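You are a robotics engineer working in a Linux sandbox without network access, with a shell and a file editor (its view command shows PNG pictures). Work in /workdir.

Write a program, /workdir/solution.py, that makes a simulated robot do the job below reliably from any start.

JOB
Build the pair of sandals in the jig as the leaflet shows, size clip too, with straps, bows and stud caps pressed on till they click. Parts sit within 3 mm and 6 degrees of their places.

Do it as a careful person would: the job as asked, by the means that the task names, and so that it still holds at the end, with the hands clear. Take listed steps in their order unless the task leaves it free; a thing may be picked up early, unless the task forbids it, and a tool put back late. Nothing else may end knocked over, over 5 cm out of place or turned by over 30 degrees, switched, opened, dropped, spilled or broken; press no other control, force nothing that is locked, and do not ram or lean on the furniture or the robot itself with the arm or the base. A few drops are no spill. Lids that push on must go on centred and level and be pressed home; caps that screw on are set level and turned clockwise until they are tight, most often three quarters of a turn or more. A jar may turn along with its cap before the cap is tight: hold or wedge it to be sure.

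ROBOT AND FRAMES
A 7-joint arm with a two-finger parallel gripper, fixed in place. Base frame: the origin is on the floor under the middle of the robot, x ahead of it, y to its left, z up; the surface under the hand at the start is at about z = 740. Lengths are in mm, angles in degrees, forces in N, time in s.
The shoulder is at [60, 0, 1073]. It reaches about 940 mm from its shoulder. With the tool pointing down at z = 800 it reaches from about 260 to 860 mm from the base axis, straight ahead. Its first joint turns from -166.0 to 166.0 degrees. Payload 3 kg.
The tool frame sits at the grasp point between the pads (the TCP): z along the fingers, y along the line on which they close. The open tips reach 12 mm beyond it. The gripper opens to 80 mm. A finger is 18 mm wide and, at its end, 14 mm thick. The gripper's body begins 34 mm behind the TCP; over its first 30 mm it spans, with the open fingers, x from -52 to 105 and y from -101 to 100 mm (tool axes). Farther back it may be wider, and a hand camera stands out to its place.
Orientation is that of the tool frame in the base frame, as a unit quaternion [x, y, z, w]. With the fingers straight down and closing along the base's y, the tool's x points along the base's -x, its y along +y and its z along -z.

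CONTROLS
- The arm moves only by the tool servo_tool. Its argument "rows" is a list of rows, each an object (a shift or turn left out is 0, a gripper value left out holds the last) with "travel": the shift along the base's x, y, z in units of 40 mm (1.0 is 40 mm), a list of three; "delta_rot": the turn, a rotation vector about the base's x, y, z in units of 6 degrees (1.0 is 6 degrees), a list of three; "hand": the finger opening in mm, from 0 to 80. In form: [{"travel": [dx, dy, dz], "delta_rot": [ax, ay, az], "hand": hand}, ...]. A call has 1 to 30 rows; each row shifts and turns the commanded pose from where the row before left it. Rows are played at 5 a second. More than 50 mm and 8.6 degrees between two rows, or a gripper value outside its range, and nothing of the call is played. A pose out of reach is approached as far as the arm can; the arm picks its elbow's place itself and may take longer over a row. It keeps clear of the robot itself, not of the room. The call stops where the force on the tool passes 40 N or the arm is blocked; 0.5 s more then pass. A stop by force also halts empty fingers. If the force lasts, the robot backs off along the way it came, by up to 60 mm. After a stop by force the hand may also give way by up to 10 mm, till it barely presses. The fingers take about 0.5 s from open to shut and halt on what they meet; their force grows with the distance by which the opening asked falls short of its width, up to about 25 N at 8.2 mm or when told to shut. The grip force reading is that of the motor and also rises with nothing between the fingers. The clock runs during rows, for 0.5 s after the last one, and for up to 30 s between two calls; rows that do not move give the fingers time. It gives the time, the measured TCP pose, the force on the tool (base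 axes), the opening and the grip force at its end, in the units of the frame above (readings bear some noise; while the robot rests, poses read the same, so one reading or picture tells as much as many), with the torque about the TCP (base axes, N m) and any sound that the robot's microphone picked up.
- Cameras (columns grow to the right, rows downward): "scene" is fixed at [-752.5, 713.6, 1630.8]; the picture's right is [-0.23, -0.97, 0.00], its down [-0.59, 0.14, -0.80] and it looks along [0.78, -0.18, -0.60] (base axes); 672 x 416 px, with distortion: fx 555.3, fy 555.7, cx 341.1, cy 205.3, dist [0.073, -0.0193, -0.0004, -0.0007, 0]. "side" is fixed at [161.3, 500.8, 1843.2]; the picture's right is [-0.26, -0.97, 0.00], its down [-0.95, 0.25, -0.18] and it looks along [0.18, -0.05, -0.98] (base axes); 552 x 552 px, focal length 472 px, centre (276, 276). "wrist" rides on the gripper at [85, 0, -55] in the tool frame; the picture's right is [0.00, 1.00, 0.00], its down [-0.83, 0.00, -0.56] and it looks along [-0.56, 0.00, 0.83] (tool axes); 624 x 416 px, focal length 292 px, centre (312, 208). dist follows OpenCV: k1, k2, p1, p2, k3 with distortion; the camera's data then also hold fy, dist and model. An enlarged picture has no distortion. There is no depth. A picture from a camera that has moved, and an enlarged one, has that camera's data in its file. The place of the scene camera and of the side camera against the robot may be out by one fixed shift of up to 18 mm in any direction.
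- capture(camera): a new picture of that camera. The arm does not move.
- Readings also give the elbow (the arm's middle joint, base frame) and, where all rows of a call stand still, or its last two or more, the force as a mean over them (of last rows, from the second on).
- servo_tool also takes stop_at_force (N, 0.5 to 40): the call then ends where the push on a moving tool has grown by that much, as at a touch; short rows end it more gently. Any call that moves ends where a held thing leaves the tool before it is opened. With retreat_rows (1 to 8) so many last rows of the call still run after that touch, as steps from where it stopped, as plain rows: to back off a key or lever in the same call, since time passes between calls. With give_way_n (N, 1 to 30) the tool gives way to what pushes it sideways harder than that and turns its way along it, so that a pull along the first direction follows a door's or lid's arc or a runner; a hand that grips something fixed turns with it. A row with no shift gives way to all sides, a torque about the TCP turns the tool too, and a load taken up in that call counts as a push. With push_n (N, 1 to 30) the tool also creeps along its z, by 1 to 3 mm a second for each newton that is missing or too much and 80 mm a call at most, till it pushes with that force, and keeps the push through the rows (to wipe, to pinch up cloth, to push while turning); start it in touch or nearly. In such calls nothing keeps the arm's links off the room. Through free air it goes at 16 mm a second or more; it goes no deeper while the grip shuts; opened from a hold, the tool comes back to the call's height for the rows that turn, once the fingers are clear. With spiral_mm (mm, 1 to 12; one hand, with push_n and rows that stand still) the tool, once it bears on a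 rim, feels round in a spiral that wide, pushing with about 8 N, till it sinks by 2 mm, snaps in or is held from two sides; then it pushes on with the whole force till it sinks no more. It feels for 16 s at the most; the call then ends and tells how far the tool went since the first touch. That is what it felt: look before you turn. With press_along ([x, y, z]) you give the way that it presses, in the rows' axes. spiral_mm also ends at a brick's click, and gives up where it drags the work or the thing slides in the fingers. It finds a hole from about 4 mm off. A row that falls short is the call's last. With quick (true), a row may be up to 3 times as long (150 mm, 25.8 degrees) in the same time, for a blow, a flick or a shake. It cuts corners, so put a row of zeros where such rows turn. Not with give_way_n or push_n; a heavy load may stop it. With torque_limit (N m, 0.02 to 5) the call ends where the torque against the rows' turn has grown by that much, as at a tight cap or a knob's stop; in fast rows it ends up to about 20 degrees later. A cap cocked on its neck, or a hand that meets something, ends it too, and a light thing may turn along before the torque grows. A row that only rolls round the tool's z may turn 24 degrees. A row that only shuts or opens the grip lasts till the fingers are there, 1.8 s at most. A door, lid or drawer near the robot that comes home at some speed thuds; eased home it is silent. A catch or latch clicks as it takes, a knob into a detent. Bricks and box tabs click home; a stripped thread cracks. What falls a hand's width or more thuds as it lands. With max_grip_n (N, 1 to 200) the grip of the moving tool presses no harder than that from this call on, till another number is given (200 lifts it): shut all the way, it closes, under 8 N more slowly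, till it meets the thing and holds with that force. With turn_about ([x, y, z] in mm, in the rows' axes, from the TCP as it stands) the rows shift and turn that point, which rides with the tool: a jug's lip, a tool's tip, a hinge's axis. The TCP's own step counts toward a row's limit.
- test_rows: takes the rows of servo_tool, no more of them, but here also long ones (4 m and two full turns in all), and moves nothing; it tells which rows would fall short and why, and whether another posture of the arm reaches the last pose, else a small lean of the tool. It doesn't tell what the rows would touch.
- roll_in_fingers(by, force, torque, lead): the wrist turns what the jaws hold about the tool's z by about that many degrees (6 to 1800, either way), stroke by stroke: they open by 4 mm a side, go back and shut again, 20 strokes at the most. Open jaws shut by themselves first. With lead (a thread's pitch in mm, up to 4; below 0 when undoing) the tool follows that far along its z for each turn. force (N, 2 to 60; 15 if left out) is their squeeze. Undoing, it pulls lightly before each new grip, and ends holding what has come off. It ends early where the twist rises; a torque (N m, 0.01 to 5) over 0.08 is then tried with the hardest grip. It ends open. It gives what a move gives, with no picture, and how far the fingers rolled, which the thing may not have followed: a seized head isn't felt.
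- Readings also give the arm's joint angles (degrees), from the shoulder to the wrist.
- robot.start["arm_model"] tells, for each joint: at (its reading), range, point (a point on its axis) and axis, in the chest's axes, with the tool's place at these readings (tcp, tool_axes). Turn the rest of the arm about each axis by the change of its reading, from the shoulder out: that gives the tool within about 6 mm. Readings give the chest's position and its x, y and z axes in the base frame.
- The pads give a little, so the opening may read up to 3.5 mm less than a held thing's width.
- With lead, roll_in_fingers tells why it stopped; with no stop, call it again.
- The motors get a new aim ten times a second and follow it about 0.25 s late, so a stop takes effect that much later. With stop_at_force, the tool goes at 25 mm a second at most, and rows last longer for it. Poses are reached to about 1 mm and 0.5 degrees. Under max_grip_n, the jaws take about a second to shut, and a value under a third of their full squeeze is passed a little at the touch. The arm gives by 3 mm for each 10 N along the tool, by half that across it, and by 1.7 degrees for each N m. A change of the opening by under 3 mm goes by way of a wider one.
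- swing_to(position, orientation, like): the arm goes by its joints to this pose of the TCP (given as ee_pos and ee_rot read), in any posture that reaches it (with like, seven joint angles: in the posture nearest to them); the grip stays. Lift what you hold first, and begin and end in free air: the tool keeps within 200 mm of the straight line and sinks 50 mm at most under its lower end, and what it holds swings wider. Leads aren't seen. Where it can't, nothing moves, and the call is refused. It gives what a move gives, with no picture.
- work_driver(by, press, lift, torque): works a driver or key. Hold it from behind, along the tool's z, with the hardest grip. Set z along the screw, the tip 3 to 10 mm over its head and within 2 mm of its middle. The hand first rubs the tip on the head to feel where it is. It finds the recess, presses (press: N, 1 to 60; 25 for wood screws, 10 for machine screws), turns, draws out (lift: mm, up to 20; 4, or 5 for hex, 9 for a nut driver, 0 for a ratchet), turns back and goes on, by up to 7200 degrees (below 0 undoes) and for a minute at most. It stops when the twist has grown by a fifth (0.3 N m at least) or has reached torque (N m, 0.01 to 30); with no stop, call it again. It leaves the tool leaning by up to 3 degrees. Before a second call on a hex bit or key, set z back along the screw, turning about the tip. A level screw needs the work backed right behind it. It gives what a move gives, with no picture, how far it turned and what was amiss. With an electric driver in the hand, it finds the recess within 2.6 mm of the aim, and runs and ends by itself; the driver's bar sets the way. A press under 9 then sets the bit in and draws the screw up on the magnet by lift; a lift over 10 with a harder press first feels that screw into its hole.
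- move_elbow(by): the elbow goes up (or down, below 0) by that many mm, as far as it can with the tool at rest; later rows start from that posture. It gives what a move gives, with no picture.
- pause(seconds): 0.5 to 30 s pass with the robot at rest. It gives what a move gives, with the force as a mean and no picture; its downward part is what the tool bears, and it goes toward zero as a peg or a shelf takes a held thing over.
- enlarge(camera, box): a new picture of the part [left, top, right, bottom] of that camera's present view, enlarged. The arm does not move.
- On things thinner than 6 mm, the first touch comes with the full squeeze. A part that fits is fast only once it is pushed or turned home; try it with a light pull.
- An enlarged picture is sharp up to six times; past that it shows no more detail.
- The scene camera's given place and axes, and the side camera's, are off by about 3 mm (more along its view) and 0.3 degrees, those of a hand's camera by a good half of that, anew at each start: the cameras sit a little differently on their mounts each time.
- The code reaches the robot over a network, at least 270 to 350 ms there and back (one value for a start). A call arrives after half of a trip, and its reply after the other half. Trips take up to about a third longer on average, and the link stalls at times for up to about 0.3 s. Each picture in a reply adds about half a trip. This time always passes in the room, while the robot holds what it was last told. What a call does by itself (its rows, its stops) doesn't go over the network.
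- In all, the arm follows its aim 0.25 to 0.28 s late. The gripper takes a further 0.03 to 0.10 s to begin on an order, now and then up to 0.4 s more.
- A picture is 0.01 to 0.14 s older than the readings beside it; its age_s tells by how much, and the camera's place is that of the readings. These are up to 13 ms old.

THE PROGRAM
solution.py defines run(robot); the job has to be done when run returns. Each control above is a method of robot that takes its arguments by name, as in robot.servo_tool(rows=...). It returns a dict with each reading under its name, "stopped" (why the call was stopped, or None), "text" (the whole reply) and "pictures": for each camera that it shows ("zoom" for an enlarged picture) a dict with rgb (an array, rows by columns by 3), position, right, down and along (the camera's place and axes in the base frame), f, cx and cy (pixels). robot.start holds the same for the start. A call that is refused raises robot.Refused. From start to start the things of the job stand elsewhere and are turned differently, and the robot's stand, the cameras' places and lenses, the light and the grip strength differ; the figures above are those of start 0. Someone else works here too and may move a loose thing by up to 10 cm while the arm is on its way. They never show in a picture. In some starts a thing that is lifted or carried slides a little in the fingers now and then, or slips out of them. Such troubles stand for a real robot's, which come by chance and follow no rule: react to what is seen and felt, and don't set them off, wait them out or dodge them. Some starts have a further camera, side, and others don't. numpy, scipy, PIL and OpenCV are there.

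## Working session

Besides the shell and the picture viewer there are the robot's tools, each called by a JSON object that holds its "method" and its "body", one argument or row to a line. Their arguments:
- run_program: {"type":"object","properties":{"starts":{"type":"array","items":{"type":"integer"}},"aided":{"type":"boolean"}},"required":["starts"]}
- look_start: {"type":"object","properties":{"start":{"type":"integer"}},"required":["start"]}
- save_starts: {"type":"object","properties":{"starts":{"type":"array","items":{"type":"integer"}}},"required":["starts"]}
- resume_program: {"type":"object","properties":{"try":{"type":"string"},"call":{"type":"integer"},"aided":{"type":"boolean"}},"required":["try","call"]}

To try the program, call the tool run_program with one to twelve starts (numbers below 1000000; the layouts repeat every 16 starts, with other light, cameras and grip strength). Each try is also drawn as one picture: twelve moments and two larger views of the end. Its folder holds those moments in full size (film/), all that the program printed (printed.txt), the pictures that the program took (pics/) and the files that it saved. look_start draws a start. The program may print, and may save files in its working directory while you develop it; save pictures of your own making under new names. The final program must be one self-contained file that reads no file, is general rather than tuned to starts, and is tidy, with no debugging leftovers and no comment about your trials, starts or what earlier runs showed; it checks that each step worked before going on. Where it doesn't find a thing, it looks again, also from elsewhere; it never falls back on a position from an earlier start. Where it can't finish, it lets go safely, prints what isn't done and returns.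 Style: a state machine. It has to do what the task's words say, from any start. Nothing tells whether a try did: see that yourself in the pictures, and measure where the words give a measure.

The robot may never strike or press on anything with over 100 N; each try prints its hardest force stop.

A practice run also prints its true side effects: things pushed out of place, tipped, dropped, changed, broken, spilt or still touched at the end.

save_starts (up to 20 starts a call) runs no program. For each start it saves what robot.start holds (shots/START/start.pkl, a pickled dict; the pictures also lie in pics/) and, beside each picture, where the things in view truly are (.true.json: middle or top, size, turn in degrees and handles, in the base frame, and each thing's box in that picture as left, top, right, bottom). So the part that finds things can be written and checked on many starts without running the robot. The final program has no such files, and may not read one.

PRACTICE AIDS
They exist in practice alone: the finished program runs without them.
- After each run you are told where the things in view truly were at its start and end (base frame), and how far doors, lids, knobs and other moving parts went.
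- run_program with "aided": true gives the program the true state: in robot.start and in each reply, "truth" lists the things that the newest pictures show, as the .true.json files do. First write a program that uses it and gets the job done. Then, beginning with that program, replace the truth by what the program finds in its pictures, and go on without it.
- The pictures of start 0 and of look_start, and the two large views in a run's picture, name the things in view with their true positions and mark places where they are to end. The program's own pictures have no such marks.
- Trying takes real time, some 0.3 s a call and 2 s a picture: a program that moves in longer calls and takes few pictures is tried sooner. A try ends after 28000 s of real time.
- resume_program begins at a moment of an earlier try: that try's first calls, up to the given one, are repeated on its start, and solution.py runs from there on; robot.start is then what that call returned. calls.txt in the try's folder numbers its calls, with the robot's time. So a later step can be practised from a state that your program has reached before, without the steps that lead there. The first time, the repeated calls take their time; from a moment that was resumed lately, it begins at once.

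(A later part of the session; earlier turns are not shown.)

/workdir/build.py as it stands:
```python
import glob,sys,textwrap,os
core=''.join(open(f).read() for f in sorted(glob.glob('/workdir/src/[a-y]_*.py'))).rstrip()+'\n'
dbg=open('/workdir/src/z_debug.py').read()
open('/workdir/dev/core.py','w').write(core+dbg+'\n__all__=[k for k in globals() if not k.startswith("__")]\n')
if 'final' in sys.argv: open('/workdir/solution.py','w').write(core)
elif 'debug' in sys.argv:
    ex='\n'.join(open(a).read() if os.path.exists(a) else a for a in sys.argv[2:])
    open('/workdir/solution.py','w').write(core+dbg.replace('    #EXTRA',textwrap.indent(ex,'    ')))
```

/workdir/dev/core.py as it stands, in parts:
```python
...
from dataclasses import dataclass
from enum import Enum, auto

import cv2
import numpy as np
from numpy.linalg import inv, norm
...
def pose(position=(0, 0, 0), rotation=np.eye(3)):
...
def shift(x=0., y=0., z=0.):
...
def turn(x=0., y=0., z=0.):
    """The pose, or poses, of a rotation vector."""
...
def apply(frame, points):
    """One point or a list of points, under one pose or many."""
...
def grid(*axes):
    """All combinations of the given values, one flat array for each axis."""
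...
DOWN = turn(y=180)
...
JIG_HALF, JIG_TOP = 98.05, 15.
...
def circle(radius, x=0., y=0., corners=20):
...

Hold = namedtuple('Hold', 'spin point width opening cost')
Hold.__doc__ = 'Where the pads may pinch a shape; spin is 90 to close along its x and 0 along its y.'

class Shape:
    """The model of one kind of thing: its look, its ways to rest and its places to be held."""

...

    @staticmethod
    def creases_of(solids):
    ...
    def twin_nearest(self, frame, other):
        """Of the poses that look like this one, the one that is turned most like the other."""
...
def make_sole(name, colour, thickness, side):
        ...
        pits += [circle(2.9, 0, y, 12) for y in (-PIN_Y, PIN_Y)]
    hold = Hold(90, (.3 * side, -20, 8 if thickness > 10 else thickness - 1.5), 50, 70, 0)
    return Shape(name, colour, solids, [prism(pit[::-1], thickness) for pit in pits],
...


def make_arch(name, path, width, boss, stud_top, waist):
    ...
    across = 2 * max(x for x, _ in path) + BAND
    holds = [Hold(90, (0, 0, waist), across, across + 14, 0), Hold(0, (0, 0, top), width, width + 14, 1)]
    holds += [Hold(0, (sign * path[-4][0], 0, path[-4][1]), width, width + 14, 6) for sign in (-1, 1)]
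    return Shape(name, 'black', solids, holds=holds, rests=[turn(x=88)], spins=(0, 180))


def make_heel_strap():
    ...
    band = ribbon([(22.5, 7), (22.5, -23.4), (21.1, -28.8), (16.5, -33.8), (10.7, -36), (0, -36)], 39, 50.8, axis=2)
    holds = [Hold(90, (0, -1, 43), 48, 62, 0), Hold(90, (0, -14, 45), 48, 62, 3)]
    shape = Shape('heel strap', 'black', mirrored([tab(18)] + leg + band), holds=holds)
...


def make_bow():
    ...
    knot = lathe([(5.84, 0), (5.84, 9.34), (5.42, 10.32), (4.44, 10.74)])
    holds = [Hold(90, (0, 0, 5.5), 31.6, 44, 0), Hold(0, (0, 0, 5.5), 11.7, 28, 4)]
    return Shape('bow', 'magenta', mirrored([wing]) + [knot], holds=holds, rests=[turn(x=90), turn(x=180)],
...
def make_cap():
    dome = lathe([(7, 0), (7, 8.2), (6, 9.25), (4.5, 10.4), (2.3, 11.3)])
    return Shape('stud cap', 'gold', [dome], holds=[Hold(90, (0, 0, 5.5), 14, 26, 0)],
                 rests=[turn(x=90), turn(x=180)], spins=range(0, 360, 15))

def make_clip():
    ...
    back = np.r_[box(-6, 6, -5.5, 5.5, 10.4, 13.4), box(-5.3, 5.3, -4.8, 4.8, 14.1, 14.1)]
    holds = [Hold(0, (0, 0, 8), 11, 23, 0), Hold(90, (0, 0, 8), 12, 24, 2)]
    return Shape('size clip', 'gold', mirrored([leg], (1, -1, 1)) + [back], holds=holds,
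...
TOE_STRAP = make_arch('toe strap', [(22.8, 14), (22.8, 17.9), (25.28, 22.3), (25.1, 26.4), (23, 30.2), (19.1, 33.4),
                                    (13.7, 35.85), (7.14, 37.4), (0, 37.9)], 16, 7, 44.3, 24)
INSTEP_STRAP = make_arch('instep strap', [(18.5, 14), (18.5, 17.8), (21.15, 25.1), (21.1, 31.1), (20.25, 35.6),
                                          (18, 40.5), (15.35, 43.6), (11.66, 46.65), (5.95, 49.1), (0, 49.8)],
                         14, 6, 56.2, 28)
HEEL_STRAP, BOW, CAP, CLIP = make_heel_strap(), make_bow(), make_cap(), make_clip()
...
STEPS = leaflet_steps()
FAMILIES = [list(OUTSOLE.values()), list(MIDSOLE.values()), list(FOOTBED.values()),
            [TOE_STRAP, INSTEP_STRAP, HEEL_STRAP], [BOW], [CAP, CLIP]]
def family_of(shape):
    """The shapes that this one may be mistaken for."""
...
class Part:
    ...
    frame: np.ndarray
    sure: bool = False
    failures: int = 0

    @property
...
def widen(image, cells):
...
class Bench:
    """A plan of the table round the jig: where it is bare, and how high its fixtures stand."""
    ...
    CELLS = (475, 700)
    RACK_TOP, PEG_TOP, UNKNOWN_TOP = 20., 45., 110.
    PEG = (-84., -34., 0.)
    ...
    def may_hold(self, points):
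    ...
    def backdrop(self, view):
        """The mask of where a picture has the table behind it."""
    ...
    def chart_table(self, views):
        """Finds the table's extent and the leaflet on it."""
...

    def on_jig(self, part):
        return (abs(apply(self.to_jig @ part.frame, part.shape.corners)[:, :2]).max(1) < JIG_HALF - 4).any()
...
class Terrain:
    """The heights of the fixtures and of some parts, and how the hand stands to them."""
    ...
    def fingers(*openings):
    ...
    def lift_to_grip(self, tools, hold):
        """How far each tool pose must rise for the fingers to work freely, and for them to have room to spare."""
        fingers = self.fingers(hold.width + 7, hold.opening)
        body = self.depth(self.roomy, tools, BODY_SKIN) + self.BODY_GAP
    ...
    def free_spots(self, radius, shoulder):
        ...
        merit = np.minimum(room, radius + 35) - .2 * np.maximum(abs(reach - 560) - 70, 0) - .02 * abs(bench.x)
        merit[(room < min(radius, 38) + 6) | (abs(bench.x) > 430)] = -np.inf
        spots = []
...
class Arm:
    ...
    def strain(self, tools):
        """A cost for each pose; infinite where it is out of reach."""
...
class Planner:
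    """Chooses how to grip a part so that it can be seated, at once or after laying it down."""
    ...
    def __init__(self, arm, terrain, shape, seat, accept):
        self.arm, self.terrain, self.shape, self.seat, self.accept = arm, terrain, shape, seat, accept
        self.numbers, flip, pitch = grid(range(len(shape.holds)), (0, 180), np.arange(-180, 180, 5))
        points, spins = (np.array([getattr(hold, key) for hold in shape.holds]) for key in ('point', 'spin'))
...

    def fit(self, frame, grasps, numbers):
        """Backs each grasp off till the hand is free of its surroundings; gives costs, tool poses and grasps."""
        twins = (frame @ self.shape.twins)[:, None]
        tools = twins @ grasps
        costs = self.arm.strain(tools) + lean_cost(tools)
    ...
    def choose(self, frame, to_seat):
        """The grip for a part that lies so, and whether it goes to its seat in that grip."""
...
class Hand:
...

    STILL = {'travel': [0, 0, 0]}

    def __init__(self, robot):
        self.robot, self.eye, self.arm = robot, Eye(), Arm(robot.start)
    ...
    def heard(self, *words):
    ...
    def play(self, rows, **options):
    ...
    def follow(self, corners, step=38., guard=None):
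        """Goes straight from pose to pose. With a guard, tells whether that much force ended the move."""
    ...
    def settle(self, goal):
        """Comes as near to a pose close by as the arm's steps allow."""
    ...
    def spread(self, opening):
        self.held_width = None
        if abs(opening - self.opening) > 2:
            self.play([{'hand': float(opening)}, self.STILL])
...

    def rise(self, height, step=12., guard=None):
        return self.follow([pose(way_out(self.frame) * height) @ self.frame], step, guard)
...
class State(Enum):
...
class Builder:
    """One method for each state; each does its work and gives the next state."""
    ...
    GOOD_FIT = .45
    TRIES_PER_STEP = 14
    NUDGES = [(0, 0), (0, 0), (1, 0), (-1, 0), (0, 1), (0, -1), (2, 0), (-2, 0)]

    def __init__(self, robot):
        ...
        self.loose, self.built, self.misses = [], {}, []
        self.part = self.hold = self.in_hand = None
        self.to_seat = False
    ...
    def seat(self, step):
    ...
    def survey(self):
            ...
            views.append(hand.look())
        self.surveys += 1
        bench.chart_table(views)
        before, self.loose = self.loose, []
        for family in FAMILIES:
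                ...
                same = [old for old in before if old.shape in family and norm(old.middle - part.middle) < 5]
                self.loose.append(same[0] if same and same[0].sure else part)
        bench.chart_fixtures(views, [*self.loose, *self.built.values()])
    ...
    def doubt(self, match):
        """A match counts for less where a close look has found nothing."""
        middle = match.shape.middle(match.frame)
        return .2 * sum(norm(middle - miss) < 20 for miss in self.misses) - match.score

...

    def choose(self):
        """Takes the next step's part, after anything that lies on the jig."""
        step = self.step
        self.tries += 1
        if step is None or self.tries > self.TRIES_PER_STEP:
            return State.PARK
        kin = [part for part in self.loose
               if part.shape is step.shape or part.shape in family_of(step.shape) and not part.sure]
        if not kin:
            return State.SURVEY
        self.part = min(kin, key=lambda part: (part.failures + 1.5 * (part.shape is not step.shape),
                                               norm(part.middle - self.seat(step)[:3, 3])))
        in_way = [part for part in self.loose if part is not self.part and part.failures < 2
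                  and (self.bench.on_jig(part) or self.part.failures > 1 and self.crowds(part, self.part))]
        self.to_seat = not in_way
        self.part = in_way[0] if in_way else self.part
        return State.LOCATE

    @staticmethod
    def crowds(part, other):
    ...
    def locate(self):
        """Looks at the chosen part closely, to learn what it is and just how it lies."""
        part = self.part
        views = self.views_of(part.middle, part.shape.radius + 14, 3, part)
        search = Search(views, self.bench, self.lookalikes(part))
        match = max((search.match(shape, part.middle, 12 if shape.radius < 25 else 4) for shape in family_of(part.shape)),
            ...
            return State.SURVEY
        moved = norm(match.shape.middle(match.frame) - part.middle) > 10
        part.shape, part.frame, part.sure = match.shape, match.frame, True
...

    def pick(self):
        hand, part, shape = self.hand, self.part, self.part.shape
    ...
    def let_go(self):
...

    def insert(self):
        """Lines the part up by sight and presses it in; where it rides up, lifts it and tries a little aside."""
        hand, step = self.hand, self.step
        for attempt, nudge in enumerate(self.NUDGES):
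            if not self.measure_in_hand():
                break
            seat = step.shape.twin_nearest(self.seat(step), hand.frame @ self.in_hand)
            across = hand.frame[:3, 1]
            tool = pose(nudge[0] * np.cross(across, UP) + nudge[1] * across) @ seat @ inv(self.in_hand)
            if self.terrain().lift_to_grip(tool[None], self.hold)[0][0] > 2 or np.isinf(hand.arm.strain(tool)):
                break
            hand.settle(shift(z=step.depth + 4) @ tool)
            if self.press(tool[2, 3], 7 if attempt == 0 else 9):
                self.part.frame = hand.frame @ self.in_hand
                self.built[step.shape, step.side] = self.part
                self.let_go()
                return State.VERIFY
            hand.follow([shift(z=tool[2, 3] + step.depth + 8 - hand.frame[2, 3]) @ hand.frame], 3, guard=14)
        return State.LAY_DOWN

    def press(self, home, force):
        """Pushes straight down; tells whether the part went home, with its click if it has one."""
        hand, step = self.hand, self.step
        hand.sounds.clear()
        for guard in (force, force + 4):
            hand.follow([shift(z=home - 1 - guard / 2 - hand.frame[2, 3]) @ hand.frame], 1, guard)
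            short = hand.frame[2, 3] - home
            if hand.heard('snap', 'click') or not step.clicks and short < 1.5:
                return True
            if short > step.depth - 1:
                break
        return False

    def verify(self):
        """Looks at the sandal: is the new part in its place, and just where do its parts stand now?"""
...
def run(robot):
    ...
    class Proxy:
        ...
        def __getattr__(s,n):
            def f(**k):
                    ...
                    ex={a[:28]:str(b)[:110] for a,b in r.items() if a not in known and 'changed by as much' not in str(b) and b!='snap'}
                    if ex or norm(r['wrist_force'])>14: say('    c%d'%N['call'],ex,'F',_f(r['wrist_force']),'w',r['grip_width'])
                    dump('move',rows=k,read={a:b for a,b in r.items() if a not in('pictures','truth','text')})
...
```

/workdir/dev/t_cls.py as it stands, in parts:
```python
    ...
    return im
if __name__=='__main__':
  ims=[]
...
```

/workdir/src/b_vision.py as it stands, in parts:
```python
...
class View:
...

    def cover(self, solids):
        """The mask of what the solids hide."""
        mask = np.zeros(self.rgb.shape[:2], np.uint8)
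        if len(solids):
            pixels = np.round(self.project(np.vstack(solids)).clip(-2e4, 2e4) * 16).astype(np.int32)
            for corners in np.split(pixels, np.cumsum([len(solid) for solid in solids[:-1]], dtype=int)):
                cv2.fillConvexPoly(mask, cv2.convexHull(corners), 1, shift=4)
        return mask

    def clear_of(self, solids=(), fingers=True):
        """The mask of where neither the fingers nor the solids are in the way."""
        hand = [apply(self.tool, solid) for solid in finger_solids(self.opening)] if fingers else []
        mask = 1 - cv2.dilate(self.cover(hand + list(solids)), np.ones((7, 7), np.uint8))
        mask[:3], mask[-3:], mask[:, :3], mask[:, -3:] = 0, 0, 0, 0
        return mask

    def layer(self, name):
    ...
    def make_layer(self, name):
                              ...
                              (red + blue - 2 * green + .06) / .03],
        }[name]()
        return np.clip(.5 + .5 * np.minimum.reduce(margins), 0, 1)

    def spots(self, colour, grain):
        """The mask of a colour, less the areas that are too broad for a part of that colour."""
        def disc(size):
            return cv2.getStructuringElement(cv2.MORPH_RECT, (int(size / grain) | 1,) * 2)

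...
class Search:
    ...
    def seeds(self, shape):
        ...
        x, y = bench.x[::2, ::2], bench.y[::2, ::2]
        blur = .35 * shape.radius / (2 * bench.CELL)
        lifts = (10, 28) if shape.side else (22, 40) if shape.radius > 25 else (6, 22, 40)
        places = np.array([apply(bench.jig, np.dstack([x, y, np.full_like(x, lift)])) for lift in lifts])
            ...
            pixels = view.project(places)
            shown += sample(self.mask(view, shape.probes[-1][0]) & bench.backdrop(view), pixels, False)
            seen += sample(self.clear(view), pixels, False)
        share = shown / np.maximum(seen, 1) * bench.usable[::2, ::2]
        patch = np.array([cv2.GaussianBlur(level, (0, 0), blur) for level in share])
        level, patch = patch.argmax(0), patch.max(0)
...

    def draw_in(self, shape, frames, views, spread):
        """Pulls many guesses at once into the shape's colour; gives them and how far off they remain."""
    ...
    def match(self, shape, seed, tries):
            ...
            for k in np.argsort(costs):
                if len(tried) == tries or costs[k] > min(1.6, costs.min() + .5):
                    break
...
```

```bash
cd /workdir && cat > dev/t_seed.py <<'E'
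from u import *
ims=[]
for a in sys.argv[1:]:
    d,fi,vs=a.split(':');f=FAMILIES[int(fi)]
    L=Log(d);a=[e for e in L.states if e['name']=='SURVEY'][0]['view'];V=[L.view(n) for n in range(a,a+8)]
    bench=Bench(L.jig);bench.chart_table(V);S=Search(V,bench);seeds=S.seeds(f[0]);print(d,len(seeds))
    for t in L.start['truth']:
        for sh in f:
            if sh.name in t['name']:
                dd=norm(seeds-t['centre'],axis=1);print('  ',_nm(sh),_f(apply(bench.to_jig,t['centre']),0),'seed',dd.argmin(),_f(seeds[dd.argmin()]-t['centre'],0),'views',len(S.seeing(np.array(t['centre']))),'%.2f %.2f'%(S.match(sh,seeds[dd.argmin()],3).score,S.match(sh,np.array(t['centre']),3).score),bench.may_hold(np.array(t['centre'])))
    for k in vs:
        v=V[int(k)];im=draw(v,[]);im[(S.mask(v,f[0].probes[-1][0])&bench.backdrop(v))>0]=(255,0,0)
        if len(f[0].probes)>1: im[S.mask(v,f[0].colour)>0,2]=255
        for p in v.project(seeds): cv2.circle(im,tuple(p.astype(int).tolist()),4,(0,255,0))
        ims.append(im)
mont(ims)
E
python3 dev/t_seed.py 014_start6:1:12 014_start10:3:56 014_start14:3:6 012_start1:3:6 014_start5:3: 014_start4:1:
```

```text
014_start6 13
   midsL -244,-87,26 seed 1 -32,-4,-16 views 3 0.00 0.75 True
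   midsR -244,-87,26 seed 1 -32,-4,-16 views 3 0.00 0.63 True
   midsL 254,-80,26 seed 3 -21,-47,2 views 4 0.00 0.57 True
   midsR 254,-80,26 seed 3 -21,-47,2 views 4 0.00 0.69 True
014_start10 16
   heel -251,111,16 seed 7 23,2,6 views 4 0.00 0.00 True
   inst -257,69,34 seed 1 6,4,6 views 4 0.53 0.53 True
   toe  -156,134,22 seed 3 4,10,0 views 4 0.72 0.72 True
   heel 248,188,9 seed 4 -11,-17,13 views 4 0.88 0.87 True
   inst 274,80,35 seed 5 7,4,5 views 3 0.64 0.64 True
   toe  306,215,23 seed 0 -9,-6,-1 views 2 0.88 0.85 True
014_start14 13
   heel -58,92,15 seed 1 -18,7,7 views 4 0.65 0.64 True
   inst -262,125,35 seed 7 4,6,5 views 4 0.00 0.00 True
   toe  -75,-156,22 seed 0 11,-6,0 views 3 0.77 0.78 True
   heel 318,188,8 seed 8 -18,7,14 views 2 0.78 0.78 True
   inst 234,57,34 seed 3 7,-2,6 views 4 0.59 0.59 True
   toe  389,19,22 seed 5 11,7,0 views 4 0.69 0.69 True
012_start1 16
   heel -217,140,8 seed 7 -5,22,14 views 4 0.00 0.00 True
   inst -258,69,34 seed 5 6,4,6 views 4 0.60 0.60 True
   toe  -124,166,22 seed 0 10,4,0 views 3 0.78 0.78 True
   heel 101,106,10 seed 1 -17,8,12 views 4 0.79 0.79 True
   inst 252,69,33 seed 4 8,2,7 views 4 0.60 0.60 True
   toe  266,175,21 seed 2 5,2,1 views 3 0.82 0.82 True
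014_start5 19
   heel -391,180,8 seed 3 -20,-8,14 views 3 0.81 0.80 True
   inst -257,71,34 seed 6 4,3,6 views 4 0.61 0.61 True
   toe  -53,169,22 seed 4 -5,-2,18 views 4 0.71 0.71 True
   heel 91,148,8 seed 7 -11,17,14 views 4 0.71 0.71 True
   inst 237,60,34 seed 5 7,4,6 views 4 0.55 0.55 True
   toe  310,212,22 seed 0 2,15,0 views 2 0.00 0.78 True
014_start4 12
   midsL -269,-92,26 seed 3 -19,-15,1 views 3 0.73 0.73 True
   midsR -269,-92,26 seed 3 -19,-15,1 views 3 0.66 0.66 True
   midsL 250,-83,26 seed 1 40,-70,2 views 2 0.00 0.64 True
   midsR 250,-83,26 seed 1 40,-70,2 views 2 0.00 0.76 True
```

View /workdir/pics/a.png

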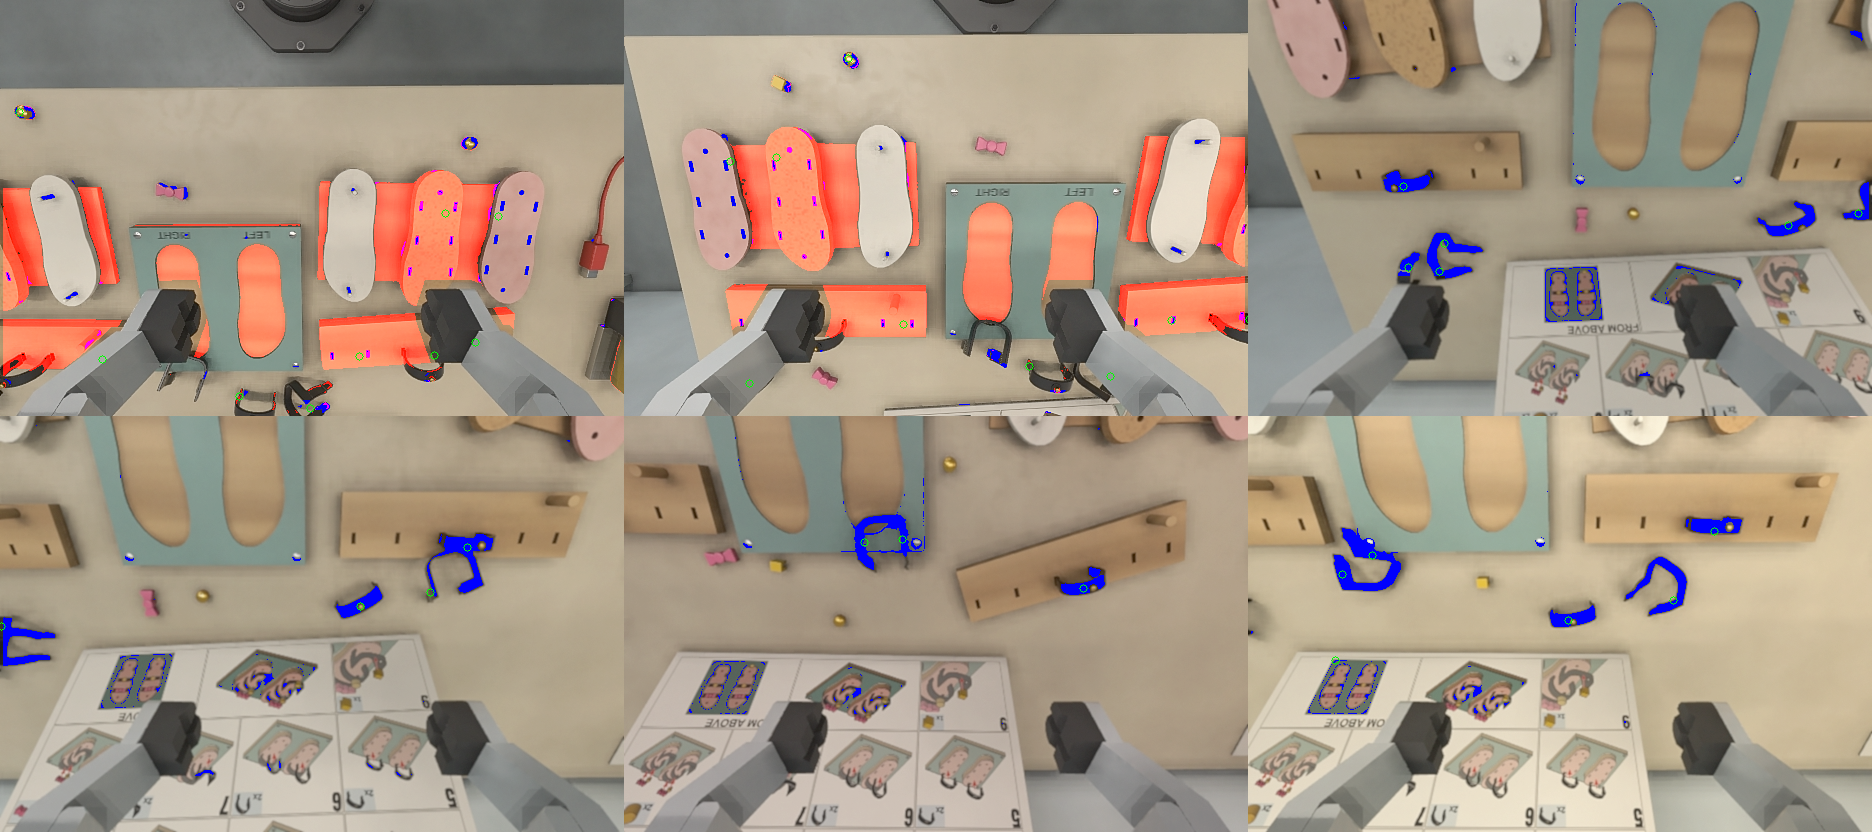

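```bash
cd /workdir && cat > /tmp/t.py <<'E'
import sys;sys.path.insert(0,'/workdir/dev')
from u import *
ims=[]
for d,sh,p in (('014_start10',HEEL_STRAP,(-251,111,16)),('014_start14',INSTEP_STRAP,(-262,125,35)),('012_start1',HEEL_STRAP,(-217,140,8))):
    L=Log(d);a=[e for e in L.states if e['name']=='SURVEY'][0]['view'];V=[L.view(n) for n in range(a,a+8)]
    bench=Bench(L.jig);bench.chart_table(V);S=Search(V,bench);p=apply(L.jig,p);vs=S.seeing(p)
    F,c=S.draw_in(sh,S.guesses(sh,p),vs,LEVEL);print(np.sort(c)[:5])
    for v in vs:
        im=draw(v,[]);im[S.mask(v,'black')>0]=(255,0,0);im[S.clear(v)==0]//=2
        for q in v.project(apply(F[c.argmin()],sh.probes[0][1])).astype(int): cv2.circle(im,tuple(q.tolist()),0,(0,255,0))
        ims.append(cv2.getRectSubPix(im,(130,130),tuple(v.project(p).tolist())))
mont(ims,6,size=(260,260))
E
python3 /tmp/t.py
```

```text
[1.87 1.87 1.92 1.95 2.18]
[2.05 2.05 2.05 2.05 2.06]
[1.65 1.65 1.65 1.65 1.65]
```

View /workdir/pics/a.png

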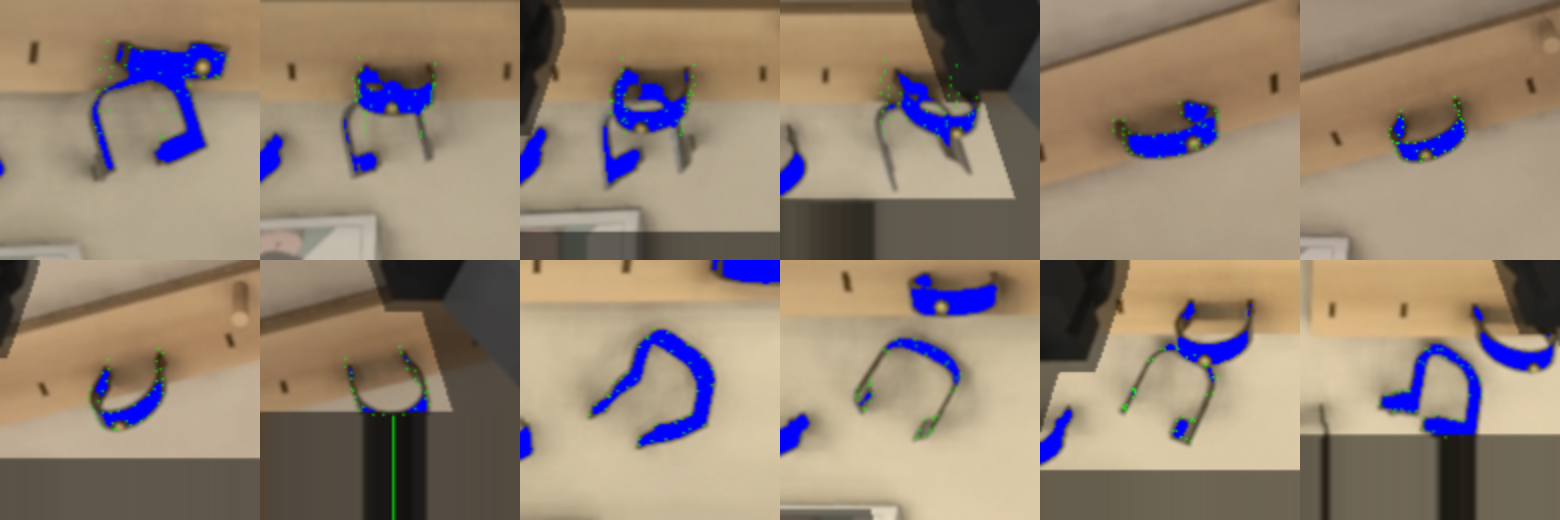

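```bash
cd /workdir && cat > /tmp/e.py <<'E'
import sys;sys.path.insert(0,'dev');from ed import *
sub('b','''        }[name]()
        return np.clip(.5 + .5 * np.minimum.reduce(margins), 0, 1)
''','''        }[name]()
        margin = np.minimum.reduce(margins)
        if name == 'black':
            thin_lines = cv2.morphologyEx(self.layer('lightness'), cv2.MORPH_BLACKHAT, np.ones((7, 7), np.uint8))
            margin = np.maximum(margin, (thin_lines - .3) / .1)
        return np.clip(.5 + .5 * margin, 0, 1)
''')
sub('b','''            shown += sample(self.mask(view, shape.probes[-1][0]) & bench.backdrop(view), pixels, False)
''','''            mask = self.mask(view, shape.colour) & bench.backdrop(view)
            shown += sample(widen(mask, 2) & self.mask(view, 'pit') if pitted else mask, pixels, False)
''')
sub('b','''        blur = .35 * shape.radius / (2 * bench.CELL)
''','''        pitted = shape.rim_colour == 'pit'
        blur = (.2 if pitted else .35) * shape.radius / (2 * bench.CELL)
''')
between('b',"        patch = np.array([cv2.GaussianBlur(level","    def draw_in",'''        patch = np.array([cv2.GaussianBlur(level, (0, 0), 1.2 if pitted else blur) for level in share])
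        if pitted:
            patch = self.pattern_of(np.minimum(patch / .1, 1), shape.probes[-1][1][::4] - shape.centre)
        level, patch = patch.argmax(0), patch.max(0)
        peaks = (patch == ndimage.maximum_filter(patch, int(2 * blur) | 3)) & (patch > (.5 if pitted else .1))
        rows, columns = np.nonzero(peaks)
        order = np.argsort(-patch[rows, columns])[:24]
        return places[level[rows, columns], rows, columns][order]

    def pattern_of(self, levels, points):
        """For each cell, how well the plans show all the points round it, in their best turn."""
        best = np.zeros_like(levels)
        for turned in apply(turn(z=np.arange(0, 360, 10)), points):
            cells = np.round(turned[:, 1::-1] / (2 * self.bench.CELL)).astype(int)
            best = np.maximum(best, sum(np.roll(levels, -cell, (1, 2)) for cell in cells) / len(cells))
        return best

''')
sub('b',"(.2 if pitted else .35)",".35")
sub('b',"np.minimum(patch / .1, 1)","np.tanh(patch / .08)")
sub('b',"share = shown / np.maximum(seen, 1) * bench.usable[::2, ::2]","share = shown / np.maximum(seen, 1) * bench.usable[::2, ::2] * (abs(x) < bench.WORK_HALF)")
sub('b',"min(1.6, costs.min() + .5)","min(2.2, costs.min() + .5)")
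sub('c',"    RACK_TOP, PEG","    WORK_HALF = 530.\n    RACK_TOP, PEG")
sub('e','''        """A match counts for less where a close look has found nothing."""
        middle = match.shape.middle(match.frame)
        return .2 *''','''        """A match counts for less far from the jig, and where a close look has found nothing."""
        middle = match.shape.middle(match.frame)
        remoteness = max(norm(middle - self.bench.jig[:3, 3]) - 430, 0) / 600
        return remoteness + .2 *''')
E
python3 /tmp/e.py; python3 build.py
cat > dev/t_sv.py <<'E'
from u import *
import multiprocessing as mp
cv2.setNumThreads(1)
def sv(d):
    L=Log(d);a=[e for e in L.states if e['name']=='SURVEY'][0];V=[L.view(n) for n in range(a['view'],a['view']+8)]
    b=Builder.__new__(Builder);b.bench=Bench(L.jig);b.loose=[];b.built={};b.misses=[];b.surveys=0
    class H:
        arm=L.arm;it=iter(V)
        def look(s,*a): return next(s.it)
        def can_reach(s,T): return True
        def __getattr__(s,n): return lambda *a,**k:np.eye(4)
    b.hand=H();t=time.time();b.survey();T=L.start.get('truth') or [];o=[]
    for tr in T:
        P=[p for p in b.loose if any(sh.name in tr['name'] for sh in family_of(p.shape))]
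        p=min(P,key=lambda p:norm(p.middle-tr['centre']),default=None)
        if not p or norm(p.middle-tr['centre'])>7 or p.shape.radius>25 and p.shape.name not in tr['name']: o.append(f"MISS {tr['name']} {_f(apply(b.bench.to_jig,tr['centre']),0)} {p and _nm(p.shape)} {p and _f(p.middle-tr['centre'],0)}")
    X=[f'{_nm(p.shape)}({_f(apply(b.bench.to_jig,p.middle),0)})' for p in b.loose if min(norm(p.middle-tr['centre']) for tr in T)>7]
    print(d,'%.0fs'%(time.time()-t),len(b.loose),*o,'extra',*X,''.join(_nm(p.shape)[4:] for p in b.loose),flush=True)
    B=b.bench.__dict__;pickle.dump((B,[(_SH.index(p.shape),p.frame) for p in b.loose],L.start),open(f'/tmp/sv_{d}.pkl','wb'))
    return hmap(b.terrain())[40:400,50:650]
if __name__=='__main__':
    D=sys.argv[1:] or ['011_start0','012_start1']+[f'014_start{k}' for k in (2,4,5,6,7,10,13,14,15)]
    mont(mp.Pool(2).map(sv,D,1),3,size=(600,360),labels=D)
E
python3 dev/t_sv.py
```

```text
012_start1 8s 17 extra stud(-122,-204,5) LRRLRL
011_start0 10s 17 MISS heel strap 340,235,8 toe  -170,42,14 extra toe (52,-97,23) stud(-201,-199,4) LRRLRL
014_start2 10s 17 extra stud(-93,-204,2) LRRLLR
014_start4 10s 17 extra stud(202,-203,5) LRRLLR
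014_start5 9s 17 extra stud(23,-172,4) LRLRRL
014_start6 10s 17 extra stud(196,-224,5) LRLRRL
014_start7 8s 17 extra stud(83,-149,4) RLRLRL
014_start10 9s 17 extra stud(21,135,5) LRRLRL
014_start13 8s 17 extra stud(-86,-206,6) LRRLRL
014_start14 9s 17 extra stud(-123,14,5) RLRLRL
014_start15 8s 17 extra stud(323,-196,4) LRLRRL
```

View /workdir/pics/a.png

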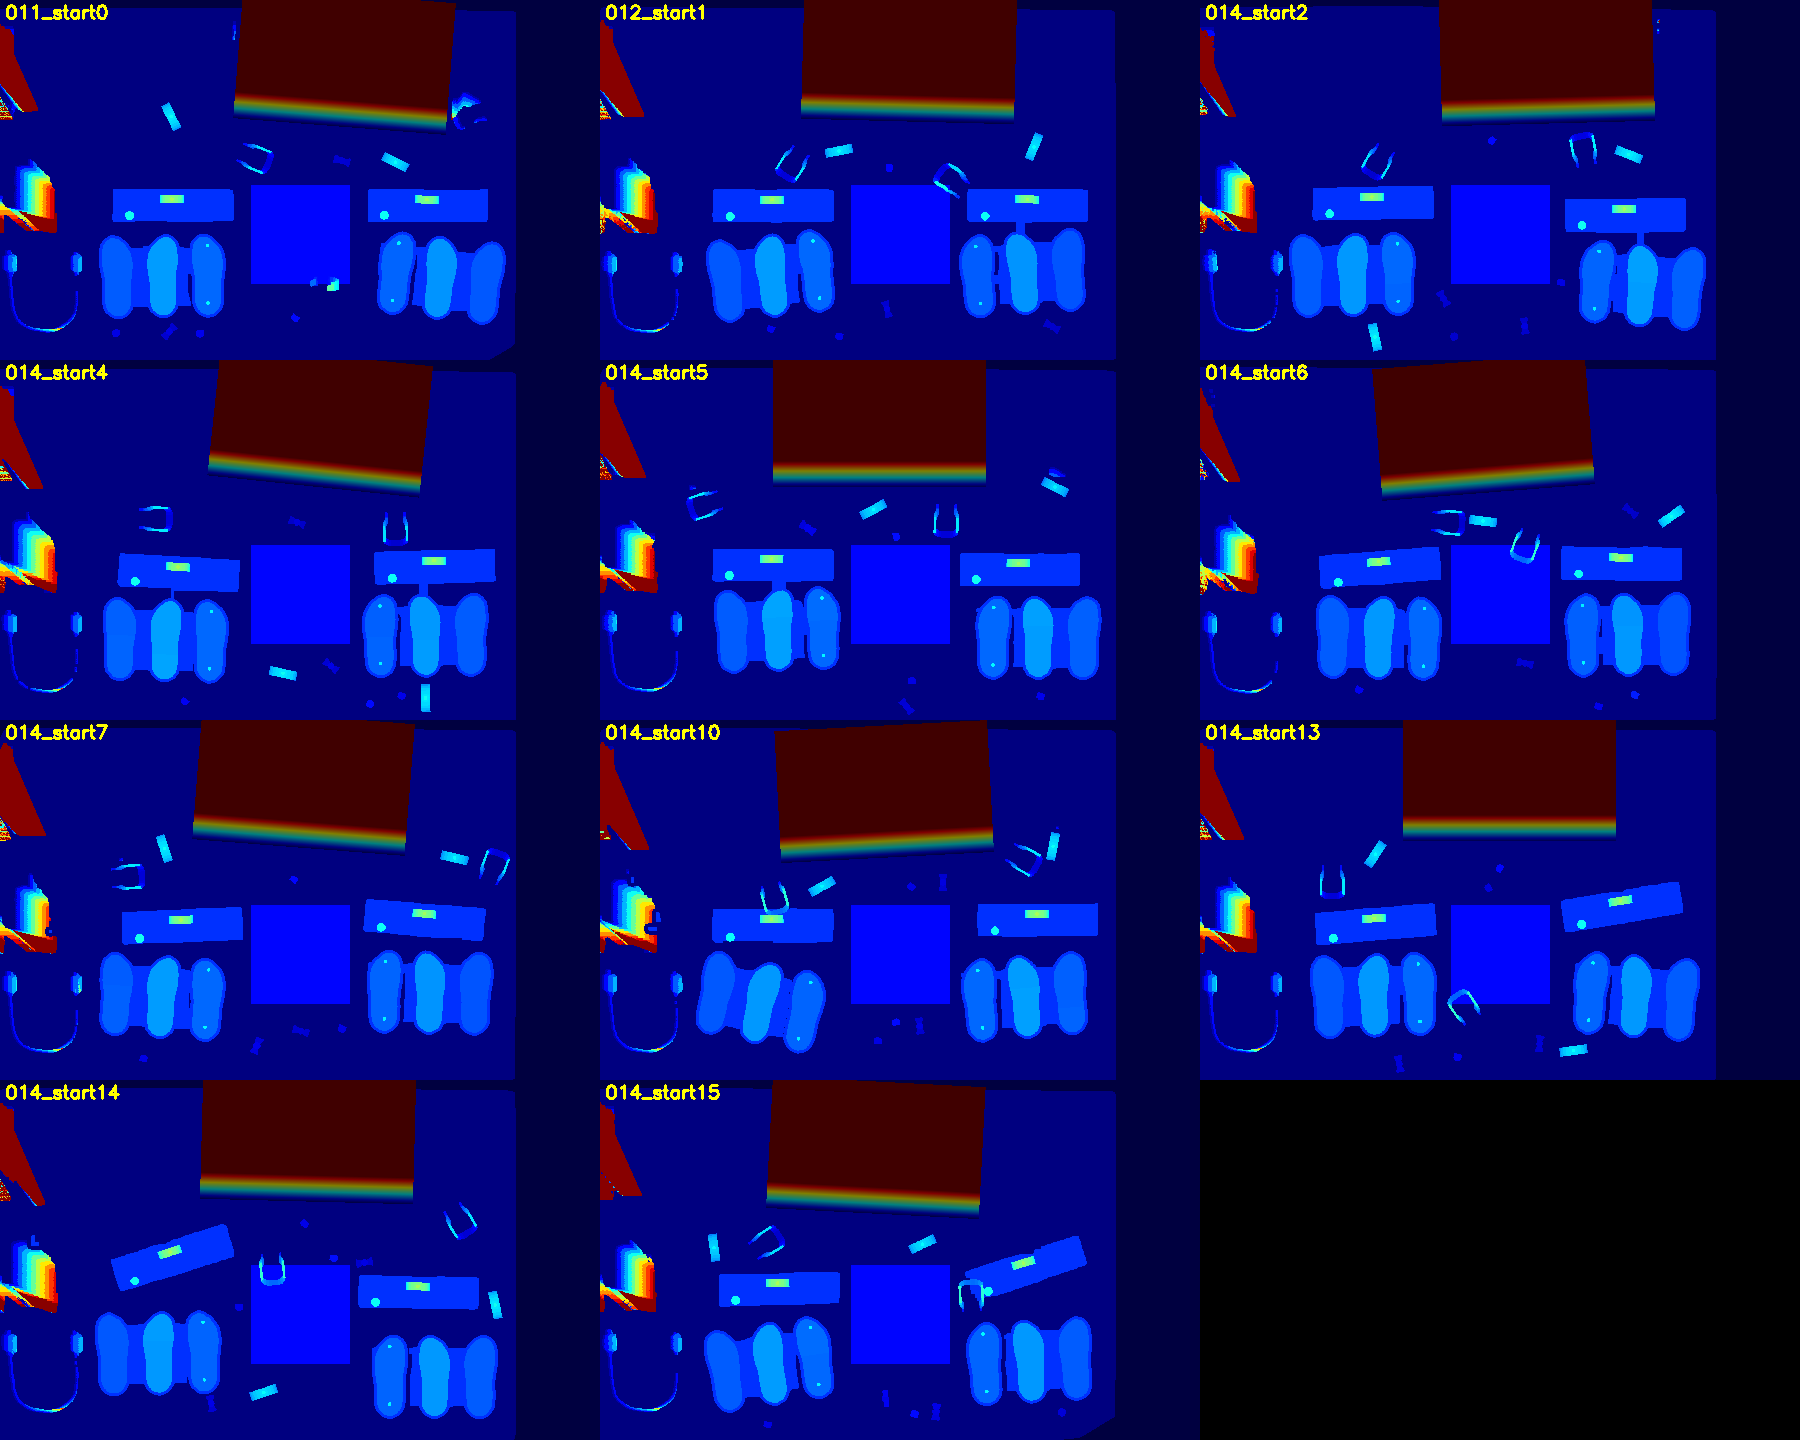

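```bash
cd /workdir && cat > /tmp/e.py <<'E'
import sys;sys.path.insert(0,'dev');from ed import *
between('a',"Hold = namedtuple","class Shape",'''class Hold(NamedTuple):
    """Where the pads may pinch a shape."""
    spin: float  # 90 to close along the shape's x, 0 along its y
    point: tuple
    width: float
    cost: float = 0.
    skew: float = 0.  # how far askew they may come onto a thin wall, which then swings round between them

    @property
    def opening(self):
        return self.width + 10 + self.skew / 2


''')
sub('a','from enum import Enum, auto\n','from enum import Enum, auto\nfrom functools import cached_property\nfrom typing import NamedTuple\n')
sub('a',', 50, 70, 0)',', 50)')
sub('a','across, across + 14, 0), Hold(0, (0, 0, top), width, width + 14, 1)]','across), Hold(0, (0, 0, top), width, 1)]')
sub('a','width, width + 14, 6)','width, 6)')
sub('a','48, 62, 0), Hold(90, (0, -14, 45), 48, 62, 3)]','48), Hold(90, (0, -14, 45), 48, 3)]')
sub('a','BAND, 28, 8, 30)','BAND, 8, 30)')
sub('a','31.6, 44, 0), Hold(0, (0, 0, 5.5), 11.7, 28, 4)','31.6), Hold(0, (0, 0, 5.5), 11.7, 4)')
sub('a','14, 26, 0)','14)')
sub('a','11, 23, 0), Hold(90, (0, 0, 8), 12, 24, 2)','11), Hold(90, (0, 0, 8), 12, 2)')
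sub('c','self.fingers(hold.width + 7, hold.opening)','self.fingers(hold.width + 7, hold.opening + 1)')
between('c','''        self.numbers, flip, pitch''','''    def fit(''','''        self.numbers, flip, pitch, aside = grid(range(len(shape.holds)), (0, 180), range(-180, 180, 5), (0, -4, 4))
        points, spins = (np.array([getattr(hold, key) for hold in shape.holds]) for key in ('point', 'spin'))
        self.grasps = (pose(points[self.numbers]) @ turn(z=spins[self.numbers] + flip) @ DOWN @ turn(y=pitch)
                       @ shift(aside, 0, -4))

    @cached_property
    def seating(self):
        """The costs, grasps and holds with which the part can be pressed home."""
        costs, _, grasps = self.fit(self.seat, self.grasps, self.numbers)
        able = np.isfinite(costs) & np.array([not hold.skew for hold in self.shape.holds])[self.numbers]
        return costs[able], grasps[able], self.numbers[able]

''')
sub('c',"        twins = (frame @ self.shape.twins)[:, None]\n","        twins = (frame @ self.shape.twins)[:, None]\n") 
sub('a','spins=range(0, 360, 15)','spins=range(0, 360, 20)')
sub('d','abs(opening - self.opening) > 2','abs(opening - self.opening) > 3')
between('e','''    def insert(self):''','''    def verify(self):''','''    def insert(self):
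        """Lines the part up by sight and presses it in; where it won't go, lifts it and lines it up again."""
        hand, step = self.hand, self.step
        for _ in range(self.PRESSES):
            if not self.measure_in_hand():
                break
            tool = step.shape.twin_nearest(self.seat(step), hand.frame @ self.in_hand) @ inv(self.in_hand)
            if self.terrain().lift_to_grip(tool[None], self.hold)[0][0] > 2 or np.isinf(hand.arm.strain(tool)):
                break
            hand.settle(shift(z=step.depth + 4) @ tool)
            if self.press(tool[2, 3]):
                self.part.frame = hand.frame @ self.in_hand
                self.built[step.shape, step.side] = self.part
                self.let_go()
                return State.VERIFY
            hand.follow([hand.at_height(tool[2, 3] + step.depth + 8)], 3, guard=14)
        return State.LAY_DOWN

    def press(self, home):
        """Pushes straight down and, where the part rides up, feels round; tells whether it went home."""
        hand, step = self.hand, self.step

        def is_home():
            return hand.heard('snap', 'click') or not step.clicks and hand.frame[2, 3] < home + .45 * min(step.depth, 4)

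        hand.sounds.clear()
        hand.follow([hand.at_height(home - 4)], 1, guard=6)
        if not is_home() and hand.frame[2, 3] > home + 1.2:
            hand.feel_in(8)
        if not is_home() and hand.frame[2, 3] < home + step.depth - 1:
            hand.follow([hand.at_height(home - 7)], 1, guard=12)
        return is_home()

''')
sub('e',"    NUDGES = [(0, 0), (0, 0), (1, 0), (-1, 0), (0, 1), (0, -1), (2, 0), (-2, 0)]\n","    PRESSES = 4\n")
sub('d','''    def rise(self''','''    def at_height(self, z):
        return shift(z=z - self.frame[2, 3]) @ self.frame

    def feel_in(self, force):
        """Circles under a light downward push till the part sinks, then takes the push off."""
        self.play([self.STILL] * 3, push_n=force, spiral_mm=3, press_along=[0, 0, -1])
        push = np.array(self.reading['wrist_force'])
        if norm(push) > 3:
            self.play([{'travel': (push * self.GIVE / 40).tolist()}, self.STILL])

    def rise(self''')
sub('d',"    STILL = {'travel': [0, 0, 0]}\n","    STILL = {'travel': [0, 0, 0]}\n    GIVE = np.array([.15, .15, .4])  # mm for each newton\n")
s=open('dev/t_sv.py').read().replace("L.states[[e is a for e in L.states].index(True)+1]['view']","(L.states+[dict(view=len(L.raw))])[[e is a for e in L.states].index(True)+1]['view']");open('dev/t_sv.py','w').write(s)
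sub('z',"say('    c%d'%N['call'],ex,","say('    c%d'%N['call'],'spiral '+' '.join(v[:38] for v in ex.values()) if 'spiral_mm' in k else ex,")
E
python3 /tmp/e.py; python3 build.py debug; python3 dev/t_sv.py | cut -c1-100 | grep MISS; python3 dev/t_plan.py
```

```text
011_start0 12s 17 MISS heel strap 340,235,8 inst -20,3,20 extra inst(324,223,28) stud(-202,-198,5) R
014_start2 10s 17 MISS heel strap 167,170,8 inst -5,-7,14 extra inst(168,161,23) stud(-92,-204,2) LR
011_start0 missing
012_start1 toe (267,175) c11 w16 l25 | heel(102,107) c10 w48 l27 | bow(-27,-150) c11 w12 l5 | size(-22,134) c4 w12 l15 VIA
014_start10 bow(38,-143) c11 w12 l0 | bow(85,144) c13 w12 l5
014_start13 heel(-72,-106) c13 w3 l12 VIA | size(-2,173) c12 w11 l20
014_start14 bow(128,104) NONE | size(66,112) c8 w12 l0 VIA
014_start15 heel(-268,143) c16 w48 l4 | heel(142,37) c9 w3 l11 VIA | bow(-30,-167) c10 w12 l10
014_start2 toe (256,160) c14 w54 l30 | missing | size(-17,188) c14 w11 l35
014_start4 heel(-291,151) c21 w3 l44 VIA
014_start5 toe (309,215) c14 w54 l35 | heel(-392,179) c22 w3 l36 VIA
014_start6 toe (342,156) c18 w16 l35 | heel(-105,144) c15 w3 l19 VIA | bow(260,167) c16 w32 l30
014_start7 heel(387,175) c1 w48 l16 VIA | size(-13,150) c3 w12 l5 VIA
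```

```bash
cd /workdir && cat > /tmp/e.py <<'E'
import sys;sys.path.insert(0,'dev');from ed import *
between('b','''    def cover(self''','''    def clear_of''','''    def cover(self, solids):
        """The mask of what the solids hide."""
        mask, to_camera = np.zeros(self.rgb.shape[:2], np.uint8), inv(self.camera)
        for solid in solids:
            local = apply(to_camera, solid)
            ahead = local[:, 2] > 10
            if not ahead.all():
                front, back = local[ahead][:, None], local[~ahead]
                cuts = front + (back - front) * (front[..., 2:] - 10) / (front - back)[..., 2:]
                local = np.vstack([local[ahead], *cuts])
            if len(local):
                pixels = np.round((local[:, :2] / local[:, 2:] * self.focal + self.middle) * 16)
                cv2.fillConvexPoly(mask, cv2.convexHull(pixels.astype(np.int32)), 1, shift=4)
        return mask

''')
sub('c',"    sure: bool = False\n","    sure: bool = False\n    hemmed_in: bool = False\n")
sub('c',"        merit[(room <","        merit -= .5 * np.maximum(180 - np.maximum(abs(bench.x), abs(bench.y)), 0)\n        merit[(room <")
sub('c','''    def on_jig(''','''    def near_jig(self, part):
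        return abs(apply(self.to_jig, part.middle)[:2]).max() < JIG_HALF + 75

    def on_jig(''')
sub('e',"""                self.loose.append(same[0]""","""                part.hemmed_in = part.shape.radius < 25 and bench.near_jig(part)
                self.loose.append(same[0]""")
sub('e',"        self.surveys += 1\n","        self.surveys += 1\n        self.tries += 1\n")
between('e','''    def choose(self):''','''    @staticmethod''','''    def choose(self):
        """Takes the next step's part, after any that is in the way or that the sandals would shut in."""
        step, sighted, self.sighted = self.step, self.sighted, None
        if step is None or self.tries > self.TRIES_PER_STEP:
            return State.PARK
        kin = [part for part in self.loose
               if part.shape is step.shape or part.shape in family_of(step.shape) and not part.sure]
        if not kin:
            return State.SURVEY
        wanted = min(kin, key=lambda part: (part.failures + 1.5 * (part.shape is not step.shape), part is not sighted,
                                            norm(part.middle - self.seat(step)[:3, 3])))
        in_way = [part for part in self.loose if part is not wanted and part.failures < 2
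                  and (self.bench.on_jig(part) or wanted.failures > 1 and self.crowds(part, wanted)
                       or part.hemmed_in and step.shape is TOE_STRAP)]
        self.to_seat = not in_way
        self.part = in_way[0] if in_way else wanted
        return State.PICK if self.part is sighted else State.LOCATE

''')
between('e','''        moved = norm(match''','''    def pick(self''','''        self.sighted = part if norm(match.shape.middle(match.frame) - part.middle) < 10 else None
        part.shape, part.frame, part.sure = match.shape, match.frame, True
        if part.hemmed_in:
            finished = Terrain(self.bench, [Part(step.shape, self.seat(step)) for step in STEPS])
            part.hemmed_in = len(Planner(self.hand.arm, finished, part.shape, None, None).any_grips(part.frame)) < 4
        return State.CHOOSE

''')
sub('e',"""        part = self.part
        views = self.views_of(part.middle""","""        part = self.part
        self.tries += 1
        views = self.views_of(part.middle""")
sub('e','self.part = self.hold = self.in_hand = None','self.part = self.sighted = self.hold = self.in_hand = None')
sub('e','TRIES_PER_STEP = 14','TRIES_PER_STEP = 18')
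E
python3 /tmp/e.py; python3 build.py debug;  python3 dev/t_sv.py 011_start0 014_start2 | cut -c1-100
```

```text
multiprocessing.pool.RemoteTraceback: 
"""
Traceback (most recent call last):
  File "/workdir/dev/t_sv.py", line 12, in sv
    b.hand=H();t=time.time();b.survey();T=L.start.get('truth') or [];o=[]
                             ~~~~~~~~^^
  File "/workdir/dev/core.py", line 1536, in survey
    self.tries += 1
    ^^^^^^^^^^
AttributeError: 'Builder' object has no attribute 'tries'
"""

The above exception was the direct cause of the following exception:

Traceback (most recent call last):
  File "/workdir/dev/t_sv.py", line 23, in <module>
    mont(mp.Pool(2).map(sv,D,1),3,size=(600,360),labels=D)
         ~~~~~~~~~~~~~~^^^^^^^^
AttributeError: 'Builder' object has no attribute 'tries'
```

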